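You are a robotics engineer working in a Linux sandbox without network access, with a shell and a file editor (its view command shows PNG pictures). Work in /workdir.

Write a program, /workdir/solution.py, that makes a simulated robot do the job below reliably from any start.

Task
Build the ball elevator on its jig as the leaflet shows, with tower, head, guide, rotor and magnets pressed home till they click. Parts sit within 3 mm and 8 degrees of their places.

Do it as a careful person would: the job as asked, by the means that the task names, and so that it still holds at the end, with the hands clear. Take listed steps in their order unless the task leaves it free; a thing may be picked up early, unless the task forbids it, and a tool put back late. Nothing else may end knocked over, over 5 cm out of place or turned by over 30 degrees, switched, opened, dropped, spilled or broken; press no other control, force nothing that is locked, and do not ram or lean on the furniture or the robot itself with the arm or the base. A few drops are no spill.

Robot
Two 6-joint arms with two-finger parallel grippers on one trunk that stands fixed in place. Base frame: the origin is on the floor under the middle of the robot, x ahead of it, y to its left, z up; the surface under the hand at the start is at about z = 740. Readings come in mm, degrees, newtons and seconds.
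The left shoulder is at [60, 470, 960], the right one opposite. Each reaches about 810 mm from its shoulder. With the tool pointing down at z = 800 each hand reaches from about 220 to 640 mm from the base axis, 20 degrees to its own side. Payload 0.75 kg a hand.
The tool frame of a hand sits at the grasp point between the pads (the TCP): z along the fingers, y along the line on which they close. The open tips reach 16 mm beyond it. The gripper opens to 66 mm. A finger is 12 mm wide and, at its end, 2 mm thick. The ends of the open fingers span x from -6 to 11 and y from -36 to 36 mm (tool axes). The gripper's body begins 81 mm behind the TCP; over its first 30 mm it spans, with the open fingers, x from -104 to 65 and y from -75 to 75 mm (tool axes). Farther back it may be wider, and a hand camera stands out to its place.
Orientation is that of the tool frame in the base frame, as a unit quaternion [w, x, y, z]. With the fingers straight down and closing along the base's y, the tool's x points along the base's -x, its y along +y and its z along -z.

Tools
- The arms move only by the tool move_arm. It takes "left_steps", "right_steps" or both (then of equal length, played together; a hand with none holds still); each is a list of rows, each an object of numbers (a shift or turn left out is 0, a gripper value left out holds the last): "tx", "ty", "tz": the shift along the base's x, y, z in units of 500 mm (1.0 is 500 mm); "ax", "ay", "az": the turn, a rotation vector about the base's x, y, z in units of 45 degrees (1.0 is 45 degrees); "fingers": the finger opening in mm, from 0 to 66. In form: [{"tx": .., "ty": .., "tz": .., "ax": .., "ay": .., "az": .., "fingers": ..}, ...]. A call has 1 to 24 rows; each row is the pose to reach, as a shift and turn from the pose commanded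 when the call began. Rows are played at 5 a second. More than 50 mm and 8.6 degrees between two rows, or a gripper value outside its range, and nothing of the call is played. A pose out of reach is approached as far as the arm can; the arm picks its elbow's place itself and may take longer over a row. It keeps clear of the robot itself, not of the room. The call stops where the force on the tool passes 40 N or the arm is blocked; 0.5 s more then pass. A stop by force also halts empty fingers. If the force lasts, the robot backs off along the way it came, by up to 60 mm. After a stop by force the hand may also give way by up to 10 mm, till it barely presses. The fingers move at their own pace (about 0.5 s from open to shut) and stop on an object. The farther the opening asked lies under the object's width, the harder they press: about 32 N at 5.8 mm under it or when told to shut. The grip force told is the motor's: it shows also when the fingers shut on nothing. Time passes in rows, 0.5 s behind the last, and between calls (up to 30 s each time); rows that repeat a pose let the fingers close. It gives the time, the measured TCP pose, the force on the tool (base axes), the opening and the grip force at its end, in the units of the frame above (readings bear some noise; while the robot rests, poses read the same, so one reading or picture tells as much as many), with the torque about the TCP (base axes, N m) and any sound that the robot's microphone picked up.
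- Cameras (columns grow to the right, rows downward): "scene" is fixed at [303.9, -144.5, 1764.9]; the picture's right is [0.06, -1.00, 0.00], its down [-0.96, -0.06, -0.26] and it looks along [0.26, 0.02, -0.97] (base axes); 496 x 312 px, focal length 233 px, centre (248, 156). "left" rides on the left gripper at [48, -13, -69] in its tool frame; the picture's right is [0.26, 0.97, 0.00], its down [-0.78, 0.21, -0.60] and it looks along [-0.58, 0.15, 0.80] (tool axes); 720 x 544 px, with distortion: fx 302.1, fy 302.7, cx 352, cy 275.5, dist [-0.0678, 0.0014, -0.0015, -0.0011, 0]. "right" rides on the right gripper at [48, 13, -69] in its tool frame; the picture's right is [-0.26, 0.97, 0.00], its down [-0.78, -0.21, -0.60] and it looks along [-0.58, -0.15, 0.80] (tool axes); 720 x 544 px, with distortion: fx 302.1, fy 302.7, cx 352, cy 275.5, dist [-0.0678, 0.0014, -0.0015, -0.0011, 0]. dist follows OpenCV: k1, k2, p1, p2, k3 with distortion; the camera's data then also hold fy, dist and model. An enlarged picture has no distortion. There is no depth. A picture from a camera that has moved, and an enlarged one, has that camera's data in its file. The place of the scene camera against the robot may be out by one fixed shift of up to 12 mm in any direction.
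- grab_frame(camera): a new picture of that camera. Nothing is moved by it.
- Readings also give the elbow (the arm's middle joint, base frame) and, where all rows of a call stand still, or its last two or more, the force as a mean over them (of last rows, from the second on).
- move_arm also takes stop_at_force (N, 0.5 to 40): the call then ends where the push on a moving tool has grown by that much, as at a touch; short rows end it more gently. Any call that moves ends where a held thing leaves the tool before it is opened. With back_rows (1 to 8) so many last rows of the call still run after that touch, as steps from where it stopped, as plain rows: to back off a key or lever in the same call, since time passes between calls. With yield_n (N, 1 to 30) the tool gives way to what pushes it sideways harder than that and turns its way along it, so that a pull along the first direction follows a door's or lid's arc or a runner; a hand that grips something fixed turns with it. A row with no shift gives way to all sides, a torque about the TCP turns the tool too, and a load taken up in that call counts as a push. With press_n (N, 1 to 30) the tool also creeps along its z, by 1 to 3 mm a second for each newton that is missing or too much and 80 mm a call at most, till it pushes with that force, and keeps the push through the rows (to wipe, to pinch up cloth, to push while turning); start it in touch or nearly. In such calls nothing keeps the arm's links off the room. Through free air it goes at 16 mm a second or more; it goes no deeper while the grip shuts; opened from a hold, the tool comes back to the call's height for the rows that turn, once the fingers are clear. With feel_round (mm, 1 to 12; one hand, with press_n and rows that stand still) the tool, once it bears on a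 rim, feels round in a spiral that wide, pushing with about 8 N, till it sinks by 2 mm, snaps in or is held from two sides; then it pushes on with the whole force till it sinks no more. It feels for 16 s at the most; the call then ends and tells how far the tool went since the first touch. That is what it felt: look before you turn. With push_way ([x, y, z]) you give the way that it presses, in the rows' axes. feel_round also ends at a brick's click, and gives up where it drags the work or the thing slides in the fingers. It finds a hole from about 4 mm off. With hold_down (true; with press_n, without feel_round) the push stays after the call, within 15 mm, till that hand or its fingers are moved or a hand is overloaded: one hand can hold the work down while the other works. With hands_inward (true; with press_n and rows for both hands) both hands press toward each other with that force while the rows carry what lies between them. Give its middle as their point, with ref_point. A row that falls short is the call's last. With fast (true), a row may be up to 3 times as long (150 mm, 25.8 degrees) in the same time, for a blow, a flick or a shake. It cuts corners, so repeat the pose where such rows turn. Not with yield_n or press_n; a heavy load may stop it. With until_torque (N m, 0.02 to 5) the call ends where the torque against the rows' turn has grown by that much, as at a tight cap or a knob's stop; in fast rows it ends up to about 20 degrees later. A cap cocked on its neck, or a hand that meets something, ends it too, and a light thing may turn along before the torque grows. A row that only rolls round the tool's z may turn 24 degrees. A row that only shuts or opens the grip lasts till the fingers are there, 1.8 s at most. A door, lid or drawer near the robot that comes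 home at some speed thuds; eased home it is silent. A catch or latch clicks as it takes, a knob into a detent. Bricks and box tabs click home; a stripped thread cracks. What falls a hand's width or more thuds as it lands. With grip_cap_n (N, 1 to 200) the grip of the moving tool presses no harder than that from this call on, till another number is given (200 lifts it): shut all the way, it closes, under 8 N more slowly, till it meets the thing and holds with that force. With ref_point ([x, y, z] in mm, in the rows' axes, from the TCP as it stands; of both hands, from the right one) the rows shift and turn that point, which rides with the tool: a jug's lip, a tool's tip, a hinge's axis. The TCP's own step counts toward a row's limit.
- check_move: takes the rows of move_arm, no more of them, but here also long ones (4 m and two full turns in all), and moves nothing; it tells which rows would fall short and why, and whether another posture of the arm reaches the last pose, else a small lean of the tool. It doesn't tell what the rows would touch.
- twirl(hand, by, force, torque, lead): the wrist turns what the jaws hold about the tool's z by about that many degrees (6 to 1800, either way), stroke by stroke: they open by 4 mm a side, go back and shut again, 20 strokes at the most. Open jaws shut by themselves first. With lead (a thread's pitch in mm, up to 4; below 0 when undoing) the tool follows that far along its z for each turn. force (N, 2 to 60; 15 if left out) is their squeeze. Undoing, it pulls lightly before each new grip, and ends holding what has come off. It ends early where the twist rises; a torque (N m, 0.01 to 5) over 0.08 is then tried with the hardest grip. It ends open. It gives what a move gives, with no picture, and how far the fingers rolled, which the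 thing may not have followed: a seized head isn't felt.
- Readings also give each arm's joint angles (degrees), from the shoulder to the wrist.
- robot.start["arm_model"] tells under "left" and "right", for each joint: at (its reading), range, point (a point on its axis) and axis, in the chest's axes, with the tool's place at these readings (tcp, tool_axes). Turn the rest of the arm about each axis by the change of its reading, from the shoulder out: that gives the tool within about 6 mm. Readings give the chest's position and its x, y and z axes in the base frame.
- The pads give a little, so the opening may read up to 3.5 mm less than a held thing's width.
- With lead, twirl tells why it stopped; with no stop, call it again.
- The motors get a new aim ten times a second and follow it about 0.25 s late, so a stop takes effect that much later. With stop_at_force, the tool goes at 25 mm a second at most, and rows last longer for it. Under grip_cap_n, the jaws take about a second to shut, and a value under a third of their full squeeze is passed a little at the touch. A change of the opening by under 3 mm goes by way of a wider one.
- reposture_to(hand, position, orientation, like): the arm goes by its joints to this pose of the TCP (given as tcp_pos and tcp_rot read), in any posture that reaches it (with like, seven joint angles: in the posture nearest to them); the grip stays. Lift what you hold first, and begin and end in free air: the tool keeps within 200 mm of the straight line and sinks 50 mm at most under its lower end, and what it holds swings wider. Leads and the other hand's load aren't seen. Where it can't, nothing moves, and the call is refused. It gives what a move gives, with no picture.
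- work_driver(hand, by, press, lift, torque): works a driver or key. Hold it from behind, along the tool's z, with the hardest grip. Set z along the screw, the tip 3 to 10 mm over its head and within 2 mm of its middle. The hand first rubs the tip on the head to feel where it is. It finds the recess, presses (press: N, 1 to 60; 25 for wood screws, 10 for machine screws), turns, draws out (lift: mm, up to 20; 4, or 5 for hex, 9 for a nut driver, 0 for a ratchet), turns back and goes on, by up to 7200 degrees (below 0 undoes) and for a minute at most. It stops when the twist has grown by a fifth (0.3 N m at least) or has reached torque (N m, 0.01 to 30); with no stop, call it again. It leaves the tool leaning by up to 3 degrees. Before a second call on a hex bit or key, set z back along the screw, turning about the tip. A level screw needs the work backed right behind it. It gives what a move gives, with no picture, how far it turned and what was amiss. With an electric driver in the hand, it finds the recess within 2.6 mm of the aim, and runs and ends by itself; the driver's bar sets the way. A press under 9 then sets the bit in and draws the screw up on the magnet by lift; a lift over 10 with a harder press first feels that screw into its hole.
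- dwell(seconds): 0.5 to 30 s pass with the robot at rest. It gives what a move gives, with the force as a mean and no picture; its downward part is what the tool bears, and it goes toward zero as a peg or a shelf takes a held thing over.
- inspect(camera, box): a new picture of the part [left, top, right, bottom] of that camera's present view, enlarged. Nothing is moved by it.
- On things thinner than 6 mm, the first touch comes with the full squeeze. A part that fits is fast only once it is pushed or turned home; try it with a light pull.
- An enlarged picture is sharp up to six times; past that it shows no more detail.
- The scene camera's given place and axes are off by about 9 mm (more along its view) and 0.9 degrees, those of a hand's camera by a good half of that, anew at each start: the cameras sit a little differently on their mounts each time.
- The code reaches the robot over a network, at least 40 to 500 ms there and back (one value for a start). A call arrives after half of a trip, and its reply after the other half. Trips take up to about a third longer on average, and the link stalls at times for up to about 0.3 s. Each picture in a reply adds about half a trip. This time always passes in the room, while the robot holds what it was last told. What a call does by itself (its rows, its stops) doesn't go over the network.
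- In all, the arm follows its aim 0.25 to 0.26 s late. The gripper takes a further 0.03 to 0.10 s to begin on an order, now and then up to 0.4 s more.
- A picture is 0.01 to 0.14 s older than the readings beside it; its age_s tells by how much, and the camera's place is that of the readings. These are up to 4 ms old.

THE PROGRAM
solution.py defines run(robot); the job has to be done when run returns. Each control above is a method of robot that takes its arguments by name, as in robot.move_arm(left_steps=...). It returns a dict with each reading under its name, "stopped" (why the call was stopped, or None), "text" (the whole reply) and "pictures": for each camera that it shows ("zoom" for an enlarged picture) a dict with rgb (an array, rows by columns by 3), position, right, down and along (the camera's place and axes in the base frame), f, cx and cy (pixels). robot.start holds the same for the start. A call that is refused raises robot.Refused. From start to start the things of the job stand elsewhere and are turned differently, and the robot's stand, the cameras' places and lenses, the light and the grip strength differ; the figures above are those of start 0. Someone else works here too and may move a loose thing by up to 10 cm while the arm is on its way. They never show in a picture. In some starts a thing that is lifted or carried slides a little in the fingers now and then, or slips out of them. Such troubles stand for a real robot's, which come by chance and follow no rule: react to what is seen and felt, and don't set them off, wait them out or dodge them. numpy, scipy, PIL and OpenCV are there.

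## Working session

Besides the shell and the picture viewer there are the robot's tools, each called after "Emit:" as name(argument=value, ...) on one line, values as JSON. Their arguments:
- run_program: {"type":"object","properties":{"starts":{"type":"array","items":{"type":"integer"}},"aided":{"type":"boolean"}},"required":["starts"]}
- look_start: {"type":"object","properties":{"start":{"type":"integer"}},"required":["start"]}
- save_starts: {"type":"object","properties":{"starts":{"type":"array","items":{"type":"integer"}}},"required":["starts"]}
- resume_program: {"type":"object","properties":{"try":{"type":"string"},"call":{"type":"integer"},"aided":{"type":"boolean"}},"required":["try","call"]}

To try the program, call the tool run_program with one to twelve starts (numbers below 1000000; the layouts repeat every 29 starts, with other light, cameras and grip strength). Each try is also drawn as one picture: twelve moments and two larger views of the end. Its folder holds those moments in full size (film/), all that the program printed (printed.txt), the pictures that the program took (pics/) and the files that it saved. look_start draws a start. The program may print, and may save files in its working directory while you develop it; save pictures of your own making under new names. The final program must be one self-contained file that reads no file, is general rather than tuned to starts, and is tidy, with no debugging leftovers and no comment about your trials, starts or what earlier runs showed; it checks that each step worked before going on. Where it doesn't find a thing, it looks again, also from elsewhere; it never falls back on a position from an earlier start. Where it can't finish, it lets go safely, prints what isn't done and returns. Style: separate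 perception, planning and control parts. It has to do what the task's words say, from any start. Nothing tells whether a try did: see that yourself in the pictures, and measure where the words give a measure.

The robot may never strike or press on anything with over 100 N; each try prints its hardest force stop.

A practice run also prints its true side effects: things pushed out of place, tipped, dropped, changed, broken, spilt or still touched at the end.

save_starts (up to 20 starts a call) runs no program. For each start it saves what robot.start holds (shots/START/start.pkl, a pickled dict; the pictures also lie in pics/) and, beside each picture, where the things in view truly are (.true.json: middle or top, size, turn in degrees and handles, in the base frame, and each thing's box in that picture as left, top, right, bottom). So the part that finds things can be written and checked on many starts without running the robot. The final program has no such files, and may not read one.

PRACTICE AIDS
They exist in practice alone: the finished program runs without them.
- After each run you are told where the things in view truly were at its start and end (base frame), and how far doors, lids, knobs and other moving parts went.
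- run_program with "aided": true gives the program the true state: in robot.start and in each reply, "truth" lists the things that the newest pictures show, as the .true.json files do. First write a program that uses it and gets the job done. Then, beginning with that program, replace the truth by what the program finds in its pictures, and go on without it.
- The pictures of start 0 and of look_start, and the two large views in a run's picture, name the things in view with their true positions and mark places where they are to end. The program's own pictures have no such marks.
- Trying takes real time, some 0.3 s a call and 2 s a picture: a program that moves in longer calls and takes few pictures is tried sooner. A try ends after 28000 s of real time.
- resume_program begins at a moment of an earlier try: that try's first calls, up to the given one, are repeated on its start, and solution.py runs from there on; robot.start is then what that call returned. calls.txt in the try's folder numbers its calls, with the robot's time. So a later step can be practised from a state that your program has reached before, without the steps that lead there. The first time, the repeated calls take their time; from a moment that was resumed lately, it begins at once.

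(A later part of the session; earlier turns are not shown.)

```bash
cd /workdir; cat src/90_job.py; cat src/57_site.py
```

```text
# ======================================================================================================
# The job
# ======================================================================================================

class Job(Fitter):
    """Goes through the leaflet's steps, checks each, and starts a step over where it went wrong."""

    MOST_ROUNDS, MOST_SETBACKS, MOST_SECONDS = 120, 10, 4200

    def __init__(self, robot):
        super().__init__(robot)
        self.site, self.sited, self.finished = None, False, False
        self.setbacks, self.unsettled = 0, False
        self.shunned = {kind: np.zeros((2, len(grasps(kind).costs))) for kind in PARTS}
        self.pressed, self.supports = Counter(), {}
        self.caught, self.reckoned = set(), (0, 0)   # the parts whose catches are known to hold; pops and clicks owed

    def build(self):
        for _ in range(self.MOST_ROUNDS):
            save(self, _STATE["calls"])
            try:
                self.advance()
            except (Setback, self.rig.robot.Refused) as setback:
                print("Starting a step over:", setback)
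                log("SETBACK", setback)
                self.setbacks, self.unsettled = self.setbacks + 1, True
            if self.finished:
                return
            if self.setbacks > self.MOST_SETBACKS or self.rig.time > self.MOST_SECONDS:
                break
        raise Setback("too many steps had to be done over")

    def advance(self):
        """Does the next thing that has to be done."""
        if self.site is None:
            self.calibrate()
            self.survey()
            self.site, self.unsettled = Site(self.limbs), False
        elif self.unsettled:
            self.recover()
        elif not self.sited and len(self.built) == 1:
            self.site_jig()
        elif loose := self.loose_parts():
            self.mend(loose[0])
        elif steps := self.open_steps():
            self.bring(*steps[0])
        else:
            self.audit((-60, 60))
            if not self.loose_parts() and not self.open_steps():
                for arm in self.arms:
                    self.go(arm, PARKED)
                self.finished = True

    def open_steps(self):
        """The kind, host and seat of each part that is still to go onto what is built, in the leaflet's order."""
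        steps = []
        for kind, join in JOINS.items():
            taken = [part.seat[:3, 3] for part in self.built if part.kind == kind]
            for host in (thing for thing in self.built if thing.kind == join.host):
                seats = [turn(Z * 120 * place) @ join.seat for place in range(PARTS.count(kind))]
                steps += [(kind, host, seat) for seat in sorted(seats, key=lambda seat: (host.T @ seat)[2, 3])
                          if all(norm(seat[:3, 3] - spot) > 20 for spot in taken)]
        return steps

    def site_jig(self):
        """One step towards having the jig where both arms can work on it."""
        path, blockers = self.site.way(self.jig, self.lying)
        carried = [arm.held for arm in self.arms if arm.held]
        if not len(path):
            self.sited = True
        elif carried or blockers:
            part = (carried + blockers)[0]
            self.carry(Route(self.limbs, part, self.lying, reserved=[Thing("jig", T) for T in path[::4]]))
        else:
            self.slide_jig(path)

    def bring(self, kind, host, seat):
        """Gets a part of this kind into its seat, or one leg of the way there."""
        def candidates():
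            return [thing for thing in self.things if thing.kind == kind and thing not in self.built]

        if not candidates():
            self.search()
        if not candidates():
            raise Setback("the %s can't be found" % kind)
        carried = [arm.held for arm in self.arms if arm.held]
        part = (carried + candidates())[0]
        if part.kind == kind:
            self.carry(Route(self.limbs, part, self.lying, host, seat, self.fees(kind)))
        else:
            self.carry(Route(self.limbs, part, self.lying))

    def carry(self, route):
        """Takes a part, unless it is held already, and brings it to the route's next stop."""
        part = route.part
        arm = next((arm for arm in self.arms if arm.held is part), None)
        may_fit = arm is None or self.setbacks % 2 == 1
        if arm is None:
            hold = route.first_hold(self.shunned[part.kind])
            if hold is None:
                return self.make_way(part)
            side, index, twist = hold
            arm, tools = self.arms[side], route.holds.tools
            log("PICK", part.kind, arm.hand, tools[index][:3, 2], tools[index][:3, 1], route.holds.widths[index])
            alike = np.abs(tools[:, :3, :3] - tools[index, :3, :3]).max((1, 2)) < 0.3
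            self.shunned[part.kind][side, alike] += 0.5 if self.setbacks else 0.1
            if not self.pick(arm, part, twist, tools[index], route.holds.widths[index]):
                self.setbacks += 1
                return
        goal, final = route.goal(arm.limb, arm.in_hand, arm.opening, may_fit)
        if final:
            self.insert(arm, route.host, inverse(route.host.T) @ goal)
            self.audit((0,))
            if part in self.built:
                self.setbacks, self.shunned[part.kind][:] = 0, 0
        else:
            log("SET DOWN", goal[:3, 3])
            self.set_down(arm, goal)

    def make_way(self, part):
        """Helps with a part that can't be taken: a neighbour that hems it in is put aside, or else it is raked."""
        def hardship(thing, without=()):
            return Route(self.limbs, thing, [other for other in self.lying if other not in without]).taking_costs().min()

        crowd = [other for other in self.near(part) if other not in self.built and np.isfinite(hardship(other))]
        stroke = rake_stroke(self.limbs, part, self.lying)
        if stroke and np.isinf(hardship(part, crowd)):
            return self.rake(part, *stroke)
        if not crowd:
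            raise Setback("the %s can't be reached" % part.kind)
        neighbour = min(crowd, key=lambda other: (hardship(part, [other]), norm(other.centre - part.centre)))
        self.carry(Route(self.limbs, neighbour, self.lying, reserved=[Thing("jig", pose(each.centre - 15 * Z)) for each in (part, neighbour)]))

    def audit(self, asides):
        """Looks at the elevator with both cameras. A part that isn't on it after all is looked for."""
        self.reckon_clicks()
        top = max(apply(thing.T, thing.shape.corners)[:, 2].max() for thing in self.built)
        middle = np.r_[self.jig.centre[:2], (top + TABLE) / 2]
        views = [self.view(arm, middle, 85, self.towards(arm, middle, 35, aside), 230, 25)
                 for aside in asides for arm in self.arms if not arm.held]
        supports = self.supports = fit_elevator(views, self.built, self.caught)
        log("audit", self.rig.snaps - self.rig.pops, *["%s %d z%.1f %.1f/%.0f" % (p.kind[:3], 100 * supports.get(p, -.01), difference(p.seat, p.local)[2], *gap(p.seat, p.local)) for p in self.built[1:]])
        for view in views: keep("audit", view, *self.built)
        if supports.get(self.jig, 1) < 0.45:
            raise Setback("the elevator isn't where it was")
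        gone = [part for part in self.built[1:] if supports.get(part, 1) < (0.2 if part in self.caught else 0.42)
                and all(supports.get(rider, 0) < 0.42 for rider in self.built if part in rider.chain())]
        if gone and len(asides) < 3:
            return self.audit((-55, 10, 55))
        for part in gone:
            self.forget(part)
        for _ in PARTS:
            found = [find_in_seat(views, *step, self.built) for step in self.open_steps() if step[0] in self.missing()]
            if not any(found):
                break
            self.things.append(next(filter(None, found)))
        self.reckon_clicks()
        if gone:
            self.search_near(self.jig.centre)

    def reckon_clicks(self):
        """A pop that isn't made good puts the catches that bear a load in doubt, till the clicks add up or each is pressed again."""
        rig, clicking = self.rig, {part for part in self.built[1:] if JOINS[part.kind].clicks}
        self.caught &= clicking
        if np.greater((rig.pops, len(clicking) - rig.catches), self.reckoned).all():
            self.caught = {part for part in self.caught if part.kind in POKES}
        if rig.catches >= len(clicking) or clicking == self.caught:
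            self.caught, rig.snaps = clicking, rig.pops + len(clicking)
        self.reckoned = rig.pops, len(clicking) - rig.catches

    def in_doubt(self, part):
        return JOINS[part.kind].clicks and part not in self.caught

    def fault(self, part):
        """How far a part is seen to stand out of its seat, where 1 is as much as is let pass."""
        x, y, out, *turned = difference(part.seat, part.local)
        shut_in = part.kind in ("motor", "cover") and any(other.kind == "head" for other in self.built)
        if shut_in or out < -2.5 or self.supports.get(part, 0) < 0.5:
            return 0.0
        return max(norm((x, y, max(out, 0))) / 2.2, norm(turned) / (3 if part.kind in ("foot", "tower", "head") else 6.5))

    def loose_parts(self):
        """The parts that stand out of their seats or whose catches are in doubt, the worst first."""
        loose = [part for part in self.built[1:] if self.pressed[part] < 3 and (self.fault(part) > 1 or self.in_doubt(part))]
        return sorted(loose, key=lambda part: self.pressed[part] - self.fault(part) - JOINS[part.kind].force / 15
                      - 10 * (part.kind == "foot"))

    def mend(self, part):
        carried = [arm.held for arm in self.arms if arm.held]
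        if carried:
            return self.carry(Route(self.limbs, carried[0], self.lying))
        self.pressed[part] += 1
        if self.press(part):
            self.caught |= {part, part.on} if part.kind == "head" else {part}
        self.audit((0,))
        if not any(self.fault(each) > 1 or self.in_doubt(each) for each in self.built[1:]):
            self.pressed.clear()

    def recover(self):
        """Gets the hands clear after a setback, and finds the jig and any dropped part anew."""
        for arm in self.arms:
            if arm.clasped:
                self.let_go(arm)
        dropped = []
        for arm in self.arms:
            if arm.held:
                self.rig.grip(arm, 0)
                if arm.opening < 2:
                    arm.held.local = arm.tool @ arm.in_hand
                    dropped.append(arm.held)
                    self.things.remove(arm.held)
                    arm.held = None
        before = self.jig.T
        self.locate_jig()
        self.sited &= np.less(gap(before, self.jig.T), (15, 8)).all()
        self.unsettled = False
        if len(self.built) > 1:
            self.audit((-40, 40))
        for part in dropped:
            self.search_near(part.centre)

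    def give_up(self):
        """Puts down what is carried, lets go of the rest and takes the hands away, as far as that can be done."""
        for arm in self.arms:
            with suppress(Exception):
                if arm.clasped:
                    self.let_go(arm)
                if arm.held:
                    self.set_down(arm, Route(self.limbs, arm.held, self.lying).goal(arm.limb, arm.in_hand, arm.opening, False)[0])
            with suppress(Exception):
                self.go(arm, PARKED)

    def shortcomings(self):
        parts = self.built[1:]
        lacks = ["%d %s not in" % (count, kind) for kind, count in (Counter(PARTS) - Counter(part.kind for part in parts)).items()]
        lacks += ["the %s is out of its seat" % part.kind for part in parts if self.fault(part) > 1.35]
        return lacks + ["the %s wasn't heard to click" % part.kind for part in parts if self.in_doubt(part)]


def run(robot):
    job = Job(robot)
    try:
        job.build()
    except Exception as error:
        print("Stopped:", error)
        job.give_up()
    lacks = job.shortcomings()
    print("Not done: " + "; ".join(lacks) if lacks else "The ball elevator is built.")


# ======================================================================================================
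# Planning: where the jig has to stand for both arms to work on it
# ======================================================================================================

def blueprint(T):
    """The jig at this pose and the parts on it, in the order of building."""
    things = [Thing("jig", T)]
    for kind in PARTS:
        host = next(thing for thing in things if thing.kind == JOINS[kind].host)
        place = sum(thing.kind == kind for thing in things)
        things.append(Thing(kind, turn(Z * 120 * place) @ JOINS[kind].seat, host))
    return things


def clear_grasps(limb, part, others):
    """The tool poses in which a part can be put in among these other things, and their costs."""
    holds, space, found = grasps(part.kind), Space(others), []
    for twist in same_ways(part.kind)[:24:2] if part.kind == "magnet" else same_ways(part.kind):
        for tool, width, cost in zip(part.T @ twist @ holds.tools, holds.widths, holds.costs):
            if cost < ONLY_TO_CARRY and space.gaps(placed(hand_balls(limb, width + 6) * (1, 1, 1, 1.3), tool[None]), 5).min() > 1:
                found.append((tool, cost / 2 + 0.5 * (1 + tool[2, 2]) + 0.5 * (1 + tool[:3, 2] @ part.T[:3, 2])))
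    return [np.array(column) for column in zip(*found)]


def on_table(places):
    """Poses on the table for a stack of (x, y, yaw)."""
    return poses(np.insert(places[..., :2], 2, TABLE, axis=-1), spin(2, places[..., 2]))


def jig_gaps(places, points):
    """How far the jig, at each of these places, stays from the nearest of the points, seen from above."""
    local = (points[:, :2] - places[..., None, :2]) @ spin(2, places[..., 2])[..., :2, :2]
    return (norm(np.maximum(np.abs(local) - (67.5, 47.5), 0), axis=-1) - 7.5).min(-1)


class Site:
    """Judges places (x, y, yaw) of the jig by how well the arms reach all that has to be done on it."""

    def __init__(self, limbs):
        self.limbs, things = limbs, blueprint(pose(MIDDLE))
        self.steps = [clear_grasps(limbs[0], part, things[:count]) for count, part in enumerate(things) if count]
        self.steadying = clear_grasps(limbs[0], things[2], things[:2] + things[3:])

    def reach(self, places, tools, costs):
        """For each limb and place, the cost of the best of these tool poses."""
        stations = (on_table(places) @ pose(-MIDDLE))[:, None, None] @ np.stack([tools, tools @ shift(z=-STAND_OFF)], 1)
        rooms = np.array([limb.room(limb.posture(stations)).min(-1) for limb in self.limbs])
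        return np.where(rooms > 2, costs + 12 / (np.abs(rooms) + 1), np.inf).min(-1)

    def costs(self, places):
        steadying = self.reach(places, *self.steadying)[::-1]
        return sum((self.reach(places, *step) + (steadying if kind in LEVEL else 0)).min(0) for kind, step in zip(PARTS, self.steps))

    def way(self, jig, things):
        """The jig's poses on the way to the best place, and the loose parts in that way; none if it may stay."""
        here = np.r_[jig.T[:2, 3], turn_of(jig.T)[2]]
        table = next(thing for thing in things if thing.kind == "table")
        walls = np.vstack([apply(thing.T, oblong_edges(110, 110, 12)[0]) for thing in things if "tray" in thing.kind]
                          + [apply(table.T, [(-385, y, 0) for y in range(-300, 400, 20)])])
        parts = [thing for thing in things if thing.kind in PARTS]
        goals = np.array(list(itertools.product(range(280, 501, 20), range(-200, 141, 15), here[2] + np.arange(-140, 141, 10))))
        goals = goals[jig_gaps(goals, walls) > 6]
        prices = 3 + norm(goals[:, :2] - here[:2], axis=1) / 90 + np.abs(goals[:, 2] - here[2]) / 50
        prices += np.concatenate([self.costs(batch) for batch in np.array_split(goals, 40)])
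        best = self.costs(here[None])[0], [], []
        shares = np.linspace(0, 1, 21)[:, None]
        for index in np.argsort(prices)[:400]:
            for powers in ((1, 1, 1), (1, 1, 3), (3, 3, 1)):
                if prices[index] < best[0]:
                    path = here + (goals[index] - here) * shares ** powers
                    gaps = jig_gaps(path, walls)
                    blockers = [part for part in parts if self.blocks(jig_gaps(path, apply(part.T, part.shape.skin)))]
                    total = prices[index] + 3 * len(blockers) + 0.1 * max(powers) + 0.5 * max(0, min(gaps[0], 8) - gaps.min())
                    if total < best[0] and gaps.min() > min(gaps[0], 0) - 4:
                        best = total, on_table(path), blockers
        return best[1:]

    @staticmethod
    def blocks(gaps):
        return gaps[-1] < 14 or gaps.min() < min(8, gaps[0] - 1)


def jig_hold(limbs, path, space):
    """The limb and grasp that take the jig best along these poses, and how many of them they manage."""
    holds, options = grasps("jig"), []
    for (side, limb), index in itertools.product(enumerate(limbs), range(len(holds.costs))):
        tools = path @ holds.tools[index]
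        costs, postures = reach_costs(limb, tools, Z)
        good = np.isfinite(costs) & np.r_[True, np.abs(np.diff(postures[:, 0], axis=0)).max(1) < 40]
        if good[0]:
            balls = hand_balls(limb, holds.widths[index] + 14)
            good &= space.clearance(limb, postures[:, 0], balls, 5) > 4
            count = np.argmin(np.r_[good, False])
            if count > 2:
                options.append((costs[:count].max() + holds.costs[index] + 8 * (1 + tools[0, 2, 2]) - count / 4, side, index, count))
    if not options:
        raise Setback("the jig can't be reached")
    return min(options, key=first)[1:]
```

```bash
cd /workdir; cat src/70_bench.py; cat src/60_control.py
```

```text
# ======================================================================================================
# Getting about the bench and looking round it
# ======================================================================================================

PARKED = np.array([8, -18, 102, 0, 88, 0.0])


def cone(direction, spread, rings=2):
    """A direction, and others round it up to so many degrees off."""
    axes = axes_from(direction, (0.61, 0.79, 0.02))
    return np.vstack([direction] + [heading(np.arange(6 * k) * 60 / k, 90 - spread * k / rings) @ axes.T
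                                    for k in range(1, rings + 1)])


class Bench:
    """The robot together with what it knows of the things before it."""

    def __init__(self, robot):
        self.rig = Rig(robot)
        self.arms = list(self.rig.arms.values())
        self.limbs = [arm.limb for arm in self.arms]
        self.map, self.things, self.jig, self.margin = None, [], None, 70.0

    @property
    def built(self):
        """The jig and the parts that are on it."""
        return [thing for thing in self.things if self.jig in thing.chain()]

    @property
    def lying(self):
        return [thing for thing in self.things if all(thing is not arm.held for arm in self.arms)]

    def space(self, arm, without=(), other=True):
        """What this arm has to keep clear of."""
        neighbour = self.rig.other(arm)
        balls = arm_balls(neighbour.limb, neighbour.q, neighbour.balls()) if other else None
        return Space([thing for thing in self.lying if thing not in without], balls)

    def go(self, arm, goal, fingers=None):
        """Takes an arm to a posture by a free way; the other one is parked if it is in the way."""
        stations = find_path(arm.limb, arm.q, goal, arm.balls(), self.space(arm), self.margin)
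        neighbour = self.rig.other(arm)
        crowded = Space([], arm_balls(neighbour.limb, neighbour.q, neighbour.balls())).clearance(arm.limb, goal, arm.balls()) \
            < Space([]).clearance(arm.limb, goal, arm.balls(), 8)
        if (stations is None or crowded) and effort(neighbour.q, PARKED) > 0.2 and neighbour.clasped is None:
            self.go(neighbour, PARKED)
            stations = find_path(arm.limb, arm.q, goal, arm.balls(), self.space(arm), self.margin)
        stations = stations or find_path(arm.limb, arm.q, goal, arm.balls(), self.space(arm), 0.45 * self.margin)
        if stations is None:
            raise Setback("no free way for the %s arm" % arm.hand)
        self.rig.follow(arm, joined(stations, 10), fingers=fingers)

    def view(self, arm, target, radius, direction, distance, spread=20, roll=None):
        """A picture round the target, taken from about this direction and distance."""
        postures, directions = lookouts(arm.limb, target, cone(unit(direction), spread), distance * np.array([0.85, 1, 1.15]))
        away = norm(apply_each(arm.limb.tool(postures), arm.limb.mount[:3, 3]) - target, axis=1)
        costs = effort(postures, arm.q) + angle_between(directions, direction) / 12 + 4 * np.abs(away / distance - 1)
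        if roll is not None:
            costs += np.abs(postures[:, 5] - roll) / 15
        spots = target + np.vstack([0 * Z, heading(range(0, 360, 60)) * min(radius or 0, 50) / 2])
        screens = [thing for thing in self.lying if thing.kind in PARTS and (radius or np.inf) < norm(thing.centre - target) < 200]
        costs += 8 * hidden_shares(spots, directions, screens)
        index = first_clear(arm.limb, postures, costs, arm.balls(), self.space(arm, other=False), self.margin)
        if index is None:
            raise Setback("no place to look from")
        neighbour = self.rig.other(arm)
        sight = np.pad(target + np.outer(np.linspace(0, away[index], 8), directions[index]), ((0, 0), (0, 1)))
        if Space([], arm_balls(neighbour.limb, neighbour.q, neighbour.balls())).gaps(sight, 60, False).min() < 60:
            self.go(neighbour, PARKED)
        self.go(arm, postures[index])
        return self.rig.look(arm, target, radius)

    def towards(self, arm, target, elevation, aside=0.0):
        """A direction from the target that leans towards the arm's shoulder."""
        back = arm.limb.shoulder - target
        return heading(np.arctan2(back[1], back[0]) / RAD + aside, elevation)

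    def calibrate(self):
        """Finds each camera's seat from its own fingers, then the joints' offsets from views of the jig."""
        for limb in self.limbs:
            limb.assume(Limb.USUAL)
        self.map, self.things, self.jig, self.margin = Map(self.limbs), [], None, 70.0
        for arm in self.arms:
            shots = []
            for opening, aside in ((16, -15), (WIDE_OPEN, 15)):
                self.rig.grip(arm, opening)
                shots.append((self.view(arm, MIDDLE, None, self.towards(arm, MIDDLE, 60, aside), 380), arm.opening))
            mount, covariance, support = fit_mount(arm.limb, shots)
            self.map.seat_camera(arm.limb, mount, covariance)
            log("mount", arm.hand, arm.limb.errors[12:], support)
            for view, _ in shots:
                self.sight_jig(view)
            if self.jig is None:
                self.spot_jig(arm, MIDDLE)
            self.circle_jig(arm, ((65, 0, 300, 0), (80, 0, 250, 110), (45, 0, 260, -30),
                                  (55, 75, 230, -110), (55, -75, 230, 60), (30, 10, 240, 0)))
        self.circle_jig(self.arms[0], ((65, 30, 300, 0), (60, -30, 260, 0)))
        log("misses", np.sort(self.map.misses())[-4:], len(self.map.misses()))
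        if np.sum(np.greater(self.map.misses(), 8)) > 1:
            raise Setback("the jig has been moved")
        self.map.solve()

    def circle_jig(self, arm, stations):
        """Sights the jig from these stations: each an elevation, a turn aside, a distance and a roll of the wrist."""
        for elevation, aside, distance, roll in stations:
            with suppress(Setback):
                direction = self.towards(arm, self.jig.centre, elevation, aside)
                self.sight_jig(self.view(arm, self.jig.centre, 125, direction, distance, roll=roll))
            self.margin = 45.0
        self.margin = 70.0
        self.go(arm, PARKED)

    def sight_jig(self, view, afresh=False):
        """Notes the jig in the map if the view shows it, and tells whether it does."""
        view.camera.local = view.limb.camera(view.reading)
        view.screens[0].local = inverse(view.limb.mount)
        found = find_jig(view, self.built)
        if found is None:
            keep("nojig", view)
            return False
        T, traces = found
        if self.jig is None:
            self.jig, afresh = Thing("jig", T), True
            self.things.append(self.jig)
        if afresh:
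            self.jig.local = pose(np.r_[T[:2, 3], TABLE], axes_from(Z, T[:3, 1]))
            self.map.add(self.jig)
        if np.greater(gap(self.jig.T, T), (150, 90)).any():
            return False
        self.map.note(view, self.jig, T, traces)
        self.map.solve(keep_open=True)
        return True

    def spot_jig(self, arm, around):
        for step, aside in ((0 * X, 0), (0 * X, 60), (100 * X, -40), (-100 * X, 40), (120 * Y, 0), (-120 * Y, 0)):
            if self.sight_jig(self.view(arm, around + step, 220, self.towards(arm, around + step, 72, aside), 400), True):
                return
        raise Setback("the jig can't be found")

    def locate_jig(self):
        """Finds the jig anew, from high up."""
        self.margin = 70.0
        try:
            self.spot_jig(self.nearest_arm(self.jig.centre), self.jig.centre)
            for arm, aside in itertools.product(self.arms, (45, -45)):
                self.sight_jig(self.view(arm, self.jig.centre, 115, self.towards(arm, self.jig.centre, 55, aside), 280))
        finally:
            self.margin = 22.0
            self.map.solve()
        log("jig at", self.jig.T[:2, 3], turn_of(self.jig.T)[2])

    def nearest_arm(self, point):
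        """The arm that suits a look at this point: a free one, and then the nearer one."""
        return min(self.arms, key=lambda arm: norm(arm.limb.shoulder - point) + 1000 * (arm.held is not None))

    def missing(self):
        kinds = [thing.kind for thing in self.things]
        return [kind for kind in dict.fromkeys(PARTS) if kinds.count(kind) < PARTS.count(kind)]

    def sweep(self, aside=0.0):
        """Views that together cover the table."""
        views, middle = [], next((thing.centre[1] for thing in self.things if thing.kind == "table"), -20)
        for arm in self.arms:
            for x, y in ((590, 90), (340, 90), (340, 290), (590, 290), (580, 470), (340, 460)):
                target = np.array([x, y * SIDE[arm.hand] + middle, TABLE])
                with suppress(Setback):
                    views.append(self.view(arm, target, 165, self.towards(arm, target, 72, aside), 300))
            self.go(arm, PARKED)
        return views

    def survey(self):
        """Finds the leaflet, the table, the trays and then the parts."""
        back = np.array([760, -40, TABLE + 90])
        self.things.append(find_leaflet([self.view(arm, back, None, self.towards(arm, back, 35, 20 * SIDE[arm.hand]), 520)
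                                         for arm in reversed(self.arms)]))
        views = self.sweep()
        self.things += find_furniture(views)
        self.margin = 45.0
        self.follow_clues(views)
        self.search()
        self.margin = 22.0

    def search(self):
        """Looks all over the table for the missing parts."""
        for aside in (40, -40):
            if self.missing():
                self.follow_clues(self.sweep(aside))

    def search_near(self, point):
        arm, place = self.nearest_arm(point), np.r_[point[:2], TABLE]
        if self.missing():
            self.follow_clues([self.view(arm, place, 165, self.towards(arm, place, 68, aside), 300) for aside in (0, 70, -70)])

    def forget(self, thing):
        self.things = [other for other in self.things if thing not in other.chain()]
        self.map.drop(thing)

    def lose(self, thing):
        """Forgets a part that isn't where it was, and looks for it."""
        self.forget(thing)
        self.search_near(thing.centre)

    def find_again(self, part):
        if not self.pinpoint(part):
            self.lose(part)

    def follow_clues(self, views):
        """Takes a close look at each place where these views show something unknown, till all parts are found."""
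        clues, puzzles = Clues(views, self.lying), []
        while self.missing() and len(puzzles) < 6:
            place, mark = clues.take()
            log("clue", place, mark)
            if mark < 0.22:
                break
            thing = self.identify(place, unusual=len(self.missing()) < 2)
            if thing is None:
                puzzles.append(place)
            else:
                clues.explain(thing)
        for place, aside in itertools.product(puzzles[:3], (50, -50)):
            if self.missing():
                self.identify(place, aside, unusual=True)

    def identify(self, place, aside=0.0, unusual=False):
        """The missing part that lies at this place, if any; it joins the known things."""
        arm = self.nearest_arm(place)
        try:
            wide = self.view(arm, place, 115, self.towards(arm, place, 68, aside), 240)
        except Setback:
            return None
        close, found = self.rig.look(arm, place, 48), []
        keep("wide", wide, place=place), keep("close", close, place=place)
        green = green_middle(wide, place)
        for kind in self.missing():
            shape = SHAPES[kind]
            spot, reach = (green, 0.4 * shape.radius + 5) if shape.colour == "green" else (place, 0.9 * shape.radius + 5)
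            if spot is not None:
                view = wide if shape.radius > 35 else close
                score, thing = guesses(view, kind, spot, self.things, reach, unusual)[0]
                taken = any(other.distance(apply(thing.T, (shape.skin + shape.centre) / 2)).min() < 0
                            for other in self.things if other.kind in PARTS)
                log("   try", kind, score, looks_like(view, thing), taken)
                if score > 0.45 and not taken and (shape.colour == "green" or looks_like(view, thing)):
                    found.append((score - 0.3 * (kind == "magnet"), thing))
        for _, thing in sorted(found, key=first, reverse=True)[:2]:
            self.things.append(thing)
            if self.pinpoint(thing):
                return thing
            self.things.remove(thing)
        return None

    def pinpoint(self, thing):
        """Looks at a loose part from three sides and settles its pose; tells whether it is there."""
        arm, views = self.nearest_arm(thing.centre), []
        for elevation, aside in ((72, 0), (50, 65), (50, -65)):
            with suppress(Setback):
                direction = self.towards(arm, thing.centre, elevation, aside)
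                views.append(self.view(arm, thing.centre, thing.shape.radius + 12, direction, 170 + thing.shape.radius, 30))
        if not views:
            return False
        score, T = best_pose(views, thing, self.things)
        resting, *spreads = at_rest(thing.kind, T, self.things)
        log("pinpoint", thing.kind, score, spreads, resting[:3, 3], "rise", resting[2, 3] - T[2, 3])
        for view in views:
            keep("pin", view, Thing(thing.kind, T))
        if score < SURE[thing.kind]:
            return False
        thing.local = resting
        self.map.add(thing, *spreads)
        for view in views:
            seen = Thing(thing.kind, T)
            traces, _ = fit([(view, seen)], [seen], [Tie(seen, (1, 1))], (1.2, 0.7), self.near(thing), 150)
            self.map.note(view, thing, seen.T, traces)
        self.map.solve()
        return True

    def near(self, thing):
        return [other for other in self.lying
                if other is not thing and other.kind in PARTS and norm(other.centre - thing.centre) < 150]


# ======================================================================================================
# Control: moving the soft arms, and taking pictures
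# ======================================================================================================

SAG = np.array([0, 0.13, 0.14, 0.56, 0.25, 0])          # degrees that a joint sinks per N m of the arm's weight
STICK = np.array([0.14, 0.35, 0.2, 0.06, 0.08, 0.1])    # degrees that a joint trails its aim through friction
DRAG = np.array([0, 0.085, 0.04, 0.05, 0.03, 0])        # and how many more per N m
STIFFNESS = np.array([2.0, 4.3, 4.5, 1.3, 1.5, 0.3])    # N m per degree
JITTER = np.array([0.06, 0.1, 0.12, 0.12, 0.11, 0.14])  # degrees by which a joint misses by chance
FINELY = {"yield_n": 30}                                # such calls follow their rows most exactly


def camera_pose(picture):
    u, _, v = np.linalg.svd(np.stack([picture["right"], picture["down"], picture["along"]], 1))
    return pose(picture["position"], u @ v)


class Arm:
    """What one arm reads, what it was last told, and what it holds."""

    def __init__(self, hand, start):
        self.hand = hand
        self.chain = Chain(hand, np.round(np.add(start["chest position"], start["arm_model"][hand]["point"][1])))
        self.read(start)
        self.aim = self.reading - 0.8 * SAG * self.chain.loads(self.reading)
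        self.lens = {key: value for key, value in start["pictures"][hand].items() if key != "rgb"}
        self.picture_size = np.array(start["pictures"][hand]["rgb"].shape[1::-1])
        self.limb = Limb(hand, self.chain.shoulder, inverse(self.chain.tool(self.reading)) @ camera_pose(self.lens))
        self.stick, self.doubt = STICK.copy(), np.multiply.outer((STICK + 0.05) ** 2, np.diag([1, 0.3]))
        self.bias = np.eye(4)                  # how far its reckoning is off the map, where it stands
        self.held, self.in_hand = None, None   # a part that it carries, and that part's pose in the tool frame
        self.clasped = None                    # a thing that it grips where it stands

    def read(self, reply):
        """Takes the readings; the joint angles are sharpened with the tool's pose, which is told more finely."""
        angles = np.delete(reply[self.hand + "_joint angles"], 2)
        told = pose(reply[self.hand + "_tcp_pos"], Rotation.from_quat(np.roll(reply[self.hand + "_tcp_rot"], -1)).as_matrix())
        J = self.chain.rates(angles)
        weighted = J.T * np.repeat([1, 0.2], 3)
        self.reading = angles + np.linalg.solve(weighted @ J + 5 * np.eye(6), weighted @ difference(self.chain.tool(angles), told))
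        self.opening = reply[self.hand + "_gripper_width"]
        self.force = np.array(reply.get(self.hand + "_mean force", reply[self.hand + "_contact_force"]))  # debug

    @property
    def q(self):
        return self.limb.true(self.reading)

    @property
    def tool(self):
        return self.limb.tool(self.q)

    def balls(self):
        return hand_balls(self.limb, self.opening, None if self.held is None else (self.held.shape, self.in_hand))

    def resting_aim(self, postures):
        """The aims under which the joints stay in these postures without straining against their friction."""
        readings = self.limb.reading(postures)
        return readings - SAG * self.limb.loads(readings)

    def rows_along(self, path, speed):
        """Postures along a dense path, one for each row, and the way (-1 to 1) that each joint last turned."""
        tools = self.limb.tool(path)
        turns = Rotation.from_matrix(tools[1:, :3, :3] @ np.swapaxes(tools[:-1, :3, :3], 1, 2)).magnitude() / RAD
        shifts, steps = norm(np.diff(tools[:, :3, 3], axis=0), axis=1), np.diff(path, axis=0)
        progress = np.r_[0, np.cumsum(np.max([shifts / speed * 5, turns / 6.5, np.abs(steps).max(1) / 11], 0) + 1e-9)]
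        paces = np.cumsum(np.r_[0.5, np.ones(int(progress[-1])), 0.5, 0])
        rows = np.array([np.interp(paces / paces[-1] * progress[-1], progress, joint) for joint in path.T]).T
        ways = [np.zeros(6)]
        for step in np.diff(np.vstack([path[0], rows]), axis=0):
            ways.append(np.clip(ways[-1] + step / 0.05, -1, 1))
        return rows, np.array(ways[1:])

    def moving_aim(self, postures, ways):
        """The aims under which the joints, turning these ways, just get to these postures."""
        return self.resting_aim(postures) + ways * (self.stick + DRAG * np.abs(self.limb.loads(postures)))

    def learn(self, goal, way, span):
        """Shares out what a move of so many degrees through free air missed between each joint's aim and its friction."""
        miss = np.clip(self.q - goal, -3, 3)
        self.doubt += np.diag([0.03 ** 2 + min(0.01 * span, 0.4) ** 2, 0.005 ** 2 + min(0.002 * span, 0.03) ** 2])
        rates = np.stack([np.ones(6), -way], 1) * ((np.abs(way) > 0.9) | (np.abs(miss) > 0.3))[:, None]
        spread = np.einsum("jab,jb->ja", self.doubt, rates)
        gain = spread / ((spread * rates).sum(1) + JITTER ** 2)[:, None]
        self.doubt -= gain[:, :, None] * spread[:, None]
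        self.aim, self.stick = self.aim + gain[:, 0] * miss, np.clip(self.stick + gain[:, 1] * miss, -STICK, 3 * STICK)

    def joint_step(self, tool, way):
        """How far each joint turns as the tool goes this way from a pose, and how firmly (-1 to 1) it has to lean for that."""
        step = self.limb.posture(pose(way) @ tool) - self.limb.posture(tool)
        return step, np.clip(step / 0.04, -1, 1)

    def bearing_aim(self, tool, way, force, point):
        """The aim for a pose that is met moving this way, with this push at this point (all in the base frame)."""
        _, places, axes = self.limb.links(self.q)
        torques = np.cross(axes, point - places) @ force / 1000
        return self.moving_aim(self.limb.posture(tool), self.joint_step(tool, way)[1]) + torques / STIFFNESS


class Rig:
    """Both arms and their cameras."""

    def __init__(self, robot):
        self.robot, self.arms = robot, {hand: Arm(hand, robot.start) for hand in HANDS}
        self.snaps, self.pops = 0, 0   # how many catches have been heard to take, and to let go
        self.time = robot.start["t"]

    @property
    def sounds(self):
        return self.snaps + self.pops

    @property
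    def catches(self):
        return self.snaps - self.pops

    def other(self, arm):
        return self.arms[other_hand(arm.hand)]

    def listen(self, reply):
        heard = str(reply.get("heard"))
        self.snaps, self.pops = self.snaps + heard.count("snap") + heard.count("click"), self.pops + heard.count("pop")
        self.time = reply.get("t", self.time)
        return reply

    def play(self, moves, fingers=None, **options):
        """Plays rows of joint aims for one arm or both; steps that are too long for a row are split."""
        moves = {arm: np.vstack([arm.aim, aims]) for arm, aims in moves.items()}
        lengths = np.max([[max(np.divide(gap(a, b), (47, 8.2))) for a, b in itertools.pairwise(arm.chain.tool(aims))]
                          for arm, aims in moves.items()], 0)
        times = np.concatenate([k + np.arange(1, n + 1) / n for k, n in enumerate(lengths.astype(int) + 1)])
        for chunk in np.array_split(times, (len(times) + 23) // 24):
            rows = {arm: np.array([np.interp(chunk, np.arange(len(aims)), joint) for joint in aims.T]).T
                    for arm, aims in moves.items()}
            steps = {arm.hand + "_steps": self.steps(arm, rows[arm], fingers) for arm in moves}
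            reply = self.listen(self.robot.move_arm(**steps, **options))
            stopped = reply["stopped"]
            for arm in self.arms.values():
                arm.read(reply)
            for arm in moves:
                arm.aim = arm.reading - 0.8 * SAG * arm.limb.loads(arm.reading) if stopped else rows[arm][-1]
                arm.doubt[:, 0, 0] += bool(stopped)
            if stopped:
                raise Setback(stopped)

    @staticmethod
    def steps(arm, rows, fingers):
        origin, steps = arm.chain.tool(arm.aim), []
        for T in arm.chain.tool(rows):
            numbers = np.r_[(T[:3, 3] - origin[:3, 3]) / 500, turn_of(T @ inverse(origin)) / 45].round(7).tolist()
            steps.append(dict(zip(("tx", "ty", "tz", "ax", "ay", "az"), numbers)))
            if fingers is not None:
                steps[-1]["fingers"] = float(fingers)
        return steps

    def follow(self, arm, path, speed=190.0, fingers=None, free=True, **options):
        """Moves along a dense path of postures and leaves the joints at rest."""
        rows, ways = arm.rows_along(path, speed)
        self.play({arm: np.vstack([arm.moving_aim(rows, ways), arm.resting_aim(rows[-1])])}, fingers, **options)
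        if free:
            arm.learn(path[-1], ways[-1], norm(path[-1] - path[0]))

    def run_up(self, arm, tool, way, afresh):
        """Draws back a little and comes to a pose moving this way, ready to go on.

        Each joint thus meets the pose from a known side, which makes its friction repeat. The wrist's roll comes last,
        since a turn that ends a move is played less exactly than the rest.
        """
        goal, (step, ways) = arm.limb.posture(tool), arm.joint_step(tool, way)
        sides = np.where(step < 0, -1, 1)
        rows = np.repeat([arm.moving_aim(goal - 1.2 * step - 0.1 * sides, -1.35 * sides), arm.moving_aim(goal, sides),
                          arm.moving_aim(goal, ways)], 2, axis=0)
        rows[:-1, 5] -= 1.3 * sides[5]
        self.play({arm: rows}, **FINELY)
        arm.learn(goal, sides, 15 * afresh)

    def nudge(self, arm, by):
        """Shifts the aim a little without turning it."""
        tool = arm.chain.tool(arm.aim)
        by = arm.chain.tool(arm.aim + arm.joint_step(arm.tool, by)[0])[:3, 3] - tool[:3, 3]
        self.play({arm: [arm.chain.posture(pose(share * by) @ tool) for share in (0.4, 0.75, 1)]}, **FINELY)

    def ease(self, aims, rows=1):
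        """Takes the aims of one arm or both to new ones close by, and stays there for so many rows."""
        self.play({arm: [0.15 * arm.aim + 0.85 * aim] + [aim] * rows for arm, aim in aims.items()}, **FINELY)

    def relax(self, arm):
        """Takes all strain out of the joints."""
        if np.abs(arm.aim - arm.resting_aim(arm.q)).max() > 0.15:
            self.ease({arm: arm.resting_aim(arm.q)})

    def slide(self, arm, tool, speed=60.0, free=True):
        """Takes the tool to a pose along a straight line."""
        path = straight(arm.limb, arm.tool, tool)
        if np.abs(np.diff(path, axis=0)).max() > 15 or arm.limb.room(path).min() < -8:
            raise Setback("the %s arm can't go straight there" % arm.hand)
        self.follow(arm, path, speed, free=free, **FINELY)

    def haul(self, arm, tools):
        """Takes the tool through these poses against a steady drag, leaning into it as far as it lags."""
        lead, opening = np.zeros(6), arm.opening
        for tool in list(tools) + [tools[-1]] * 2:
            goal = arm.limb.posture(tool)
            self.play({arm: np.linspace(arm.aim, arm.moving_aim(goal, np.sign(goal - arm.q)) + lead, 4)[1:]})
            lead = np.clip(lead + 0.5 * (goal - arm.q), -4, 4)
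            distance, angle = gap(arm.tool, tool)
            log("   try h", "%.0f/%.0f/%.0f/%.0fN" % (distance, angle, arm.opening, norm(arm.force)))
            if distance > 25 or angle > 12 or not -3 < arm.opening - opening < 7:
                break
        self.relax(arm)

    def settle(self, arm, tool, way, tolerances, frame, tries):
        """Runs up to a pose till a frame that rides on the tool is within these six tolerances, or something is in the way."""
        short = 0.0
        for count in range(tries):
            self.run_up(arm, tool, way, count == 0)
            miss = difference(tool @ frame, arm.tool @ frame)
            log("   try t", str(miss[:3].round(1).tolist()).replace(" ", "").replace("0.", ".")[1:-1])
            before, short = short, ((tool - arm.tool) @ frame)[:3, 3] @ way
            if norm(miss / tolerances) < 1 + 0.1 * count or min(before, short) > 1.8 and short > 0.7 * before:
                break

    def grip(self, arm, opening, **options):
        self.play({arm: [arm.aim] * 2}, float(np.clip(opening, 0, WIDE_OPEN)), **options)

    def look(self, arm, target=None, radius=None):
        """A picture from the arm's camera: all that it sees, or enlarged round a ball."""
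        lens, size = arm.lens, arm.picture_size
        middle, half = size / 2, size / 2
        if radius is not None:
            local = apply(inverse(arm.limb.camera(arm.reading)), target)
            flat = local[:2] / max(local[2], 1.0)
            shrink = 1 + lens["dist"][0] * min(flat @ flat, 3)
            zoom = np.clip(size[1] / 2 / (lens["f"] * radius * norm(local) / max(local[2], 1.0) ** 2), 1, 6)
            half = size / 2 / zoom
            middle = np.clip((lens["cx"], lens["cy"]) + lens["f"] * shrink * flat, half, size - half)
        box_ = np.rint(np.r_[middle - half, middle + half]).astype(int).tolist()
        picture = self.listen(self.robot.inspect(camera=arm.hand, box=box_))["pictures"]["zoom"]
        arm.reading = arm.chain.posture(camera_pose(picture) @ inverse(arm.limb.told_mount))
        camera, other = Body(arm.limb.camera(arm.reading)), self.other(arm)
        screens = [Body(inverse(arm.limb.mount), finger_shape(round(arm.opening)), camera),
                   Body(other.tool, finger_shape(round(other.opening))), Body(other.tool, HAND_BODY)]
        return View(picture, camera, arm.limb, arm.reading, screens)
```

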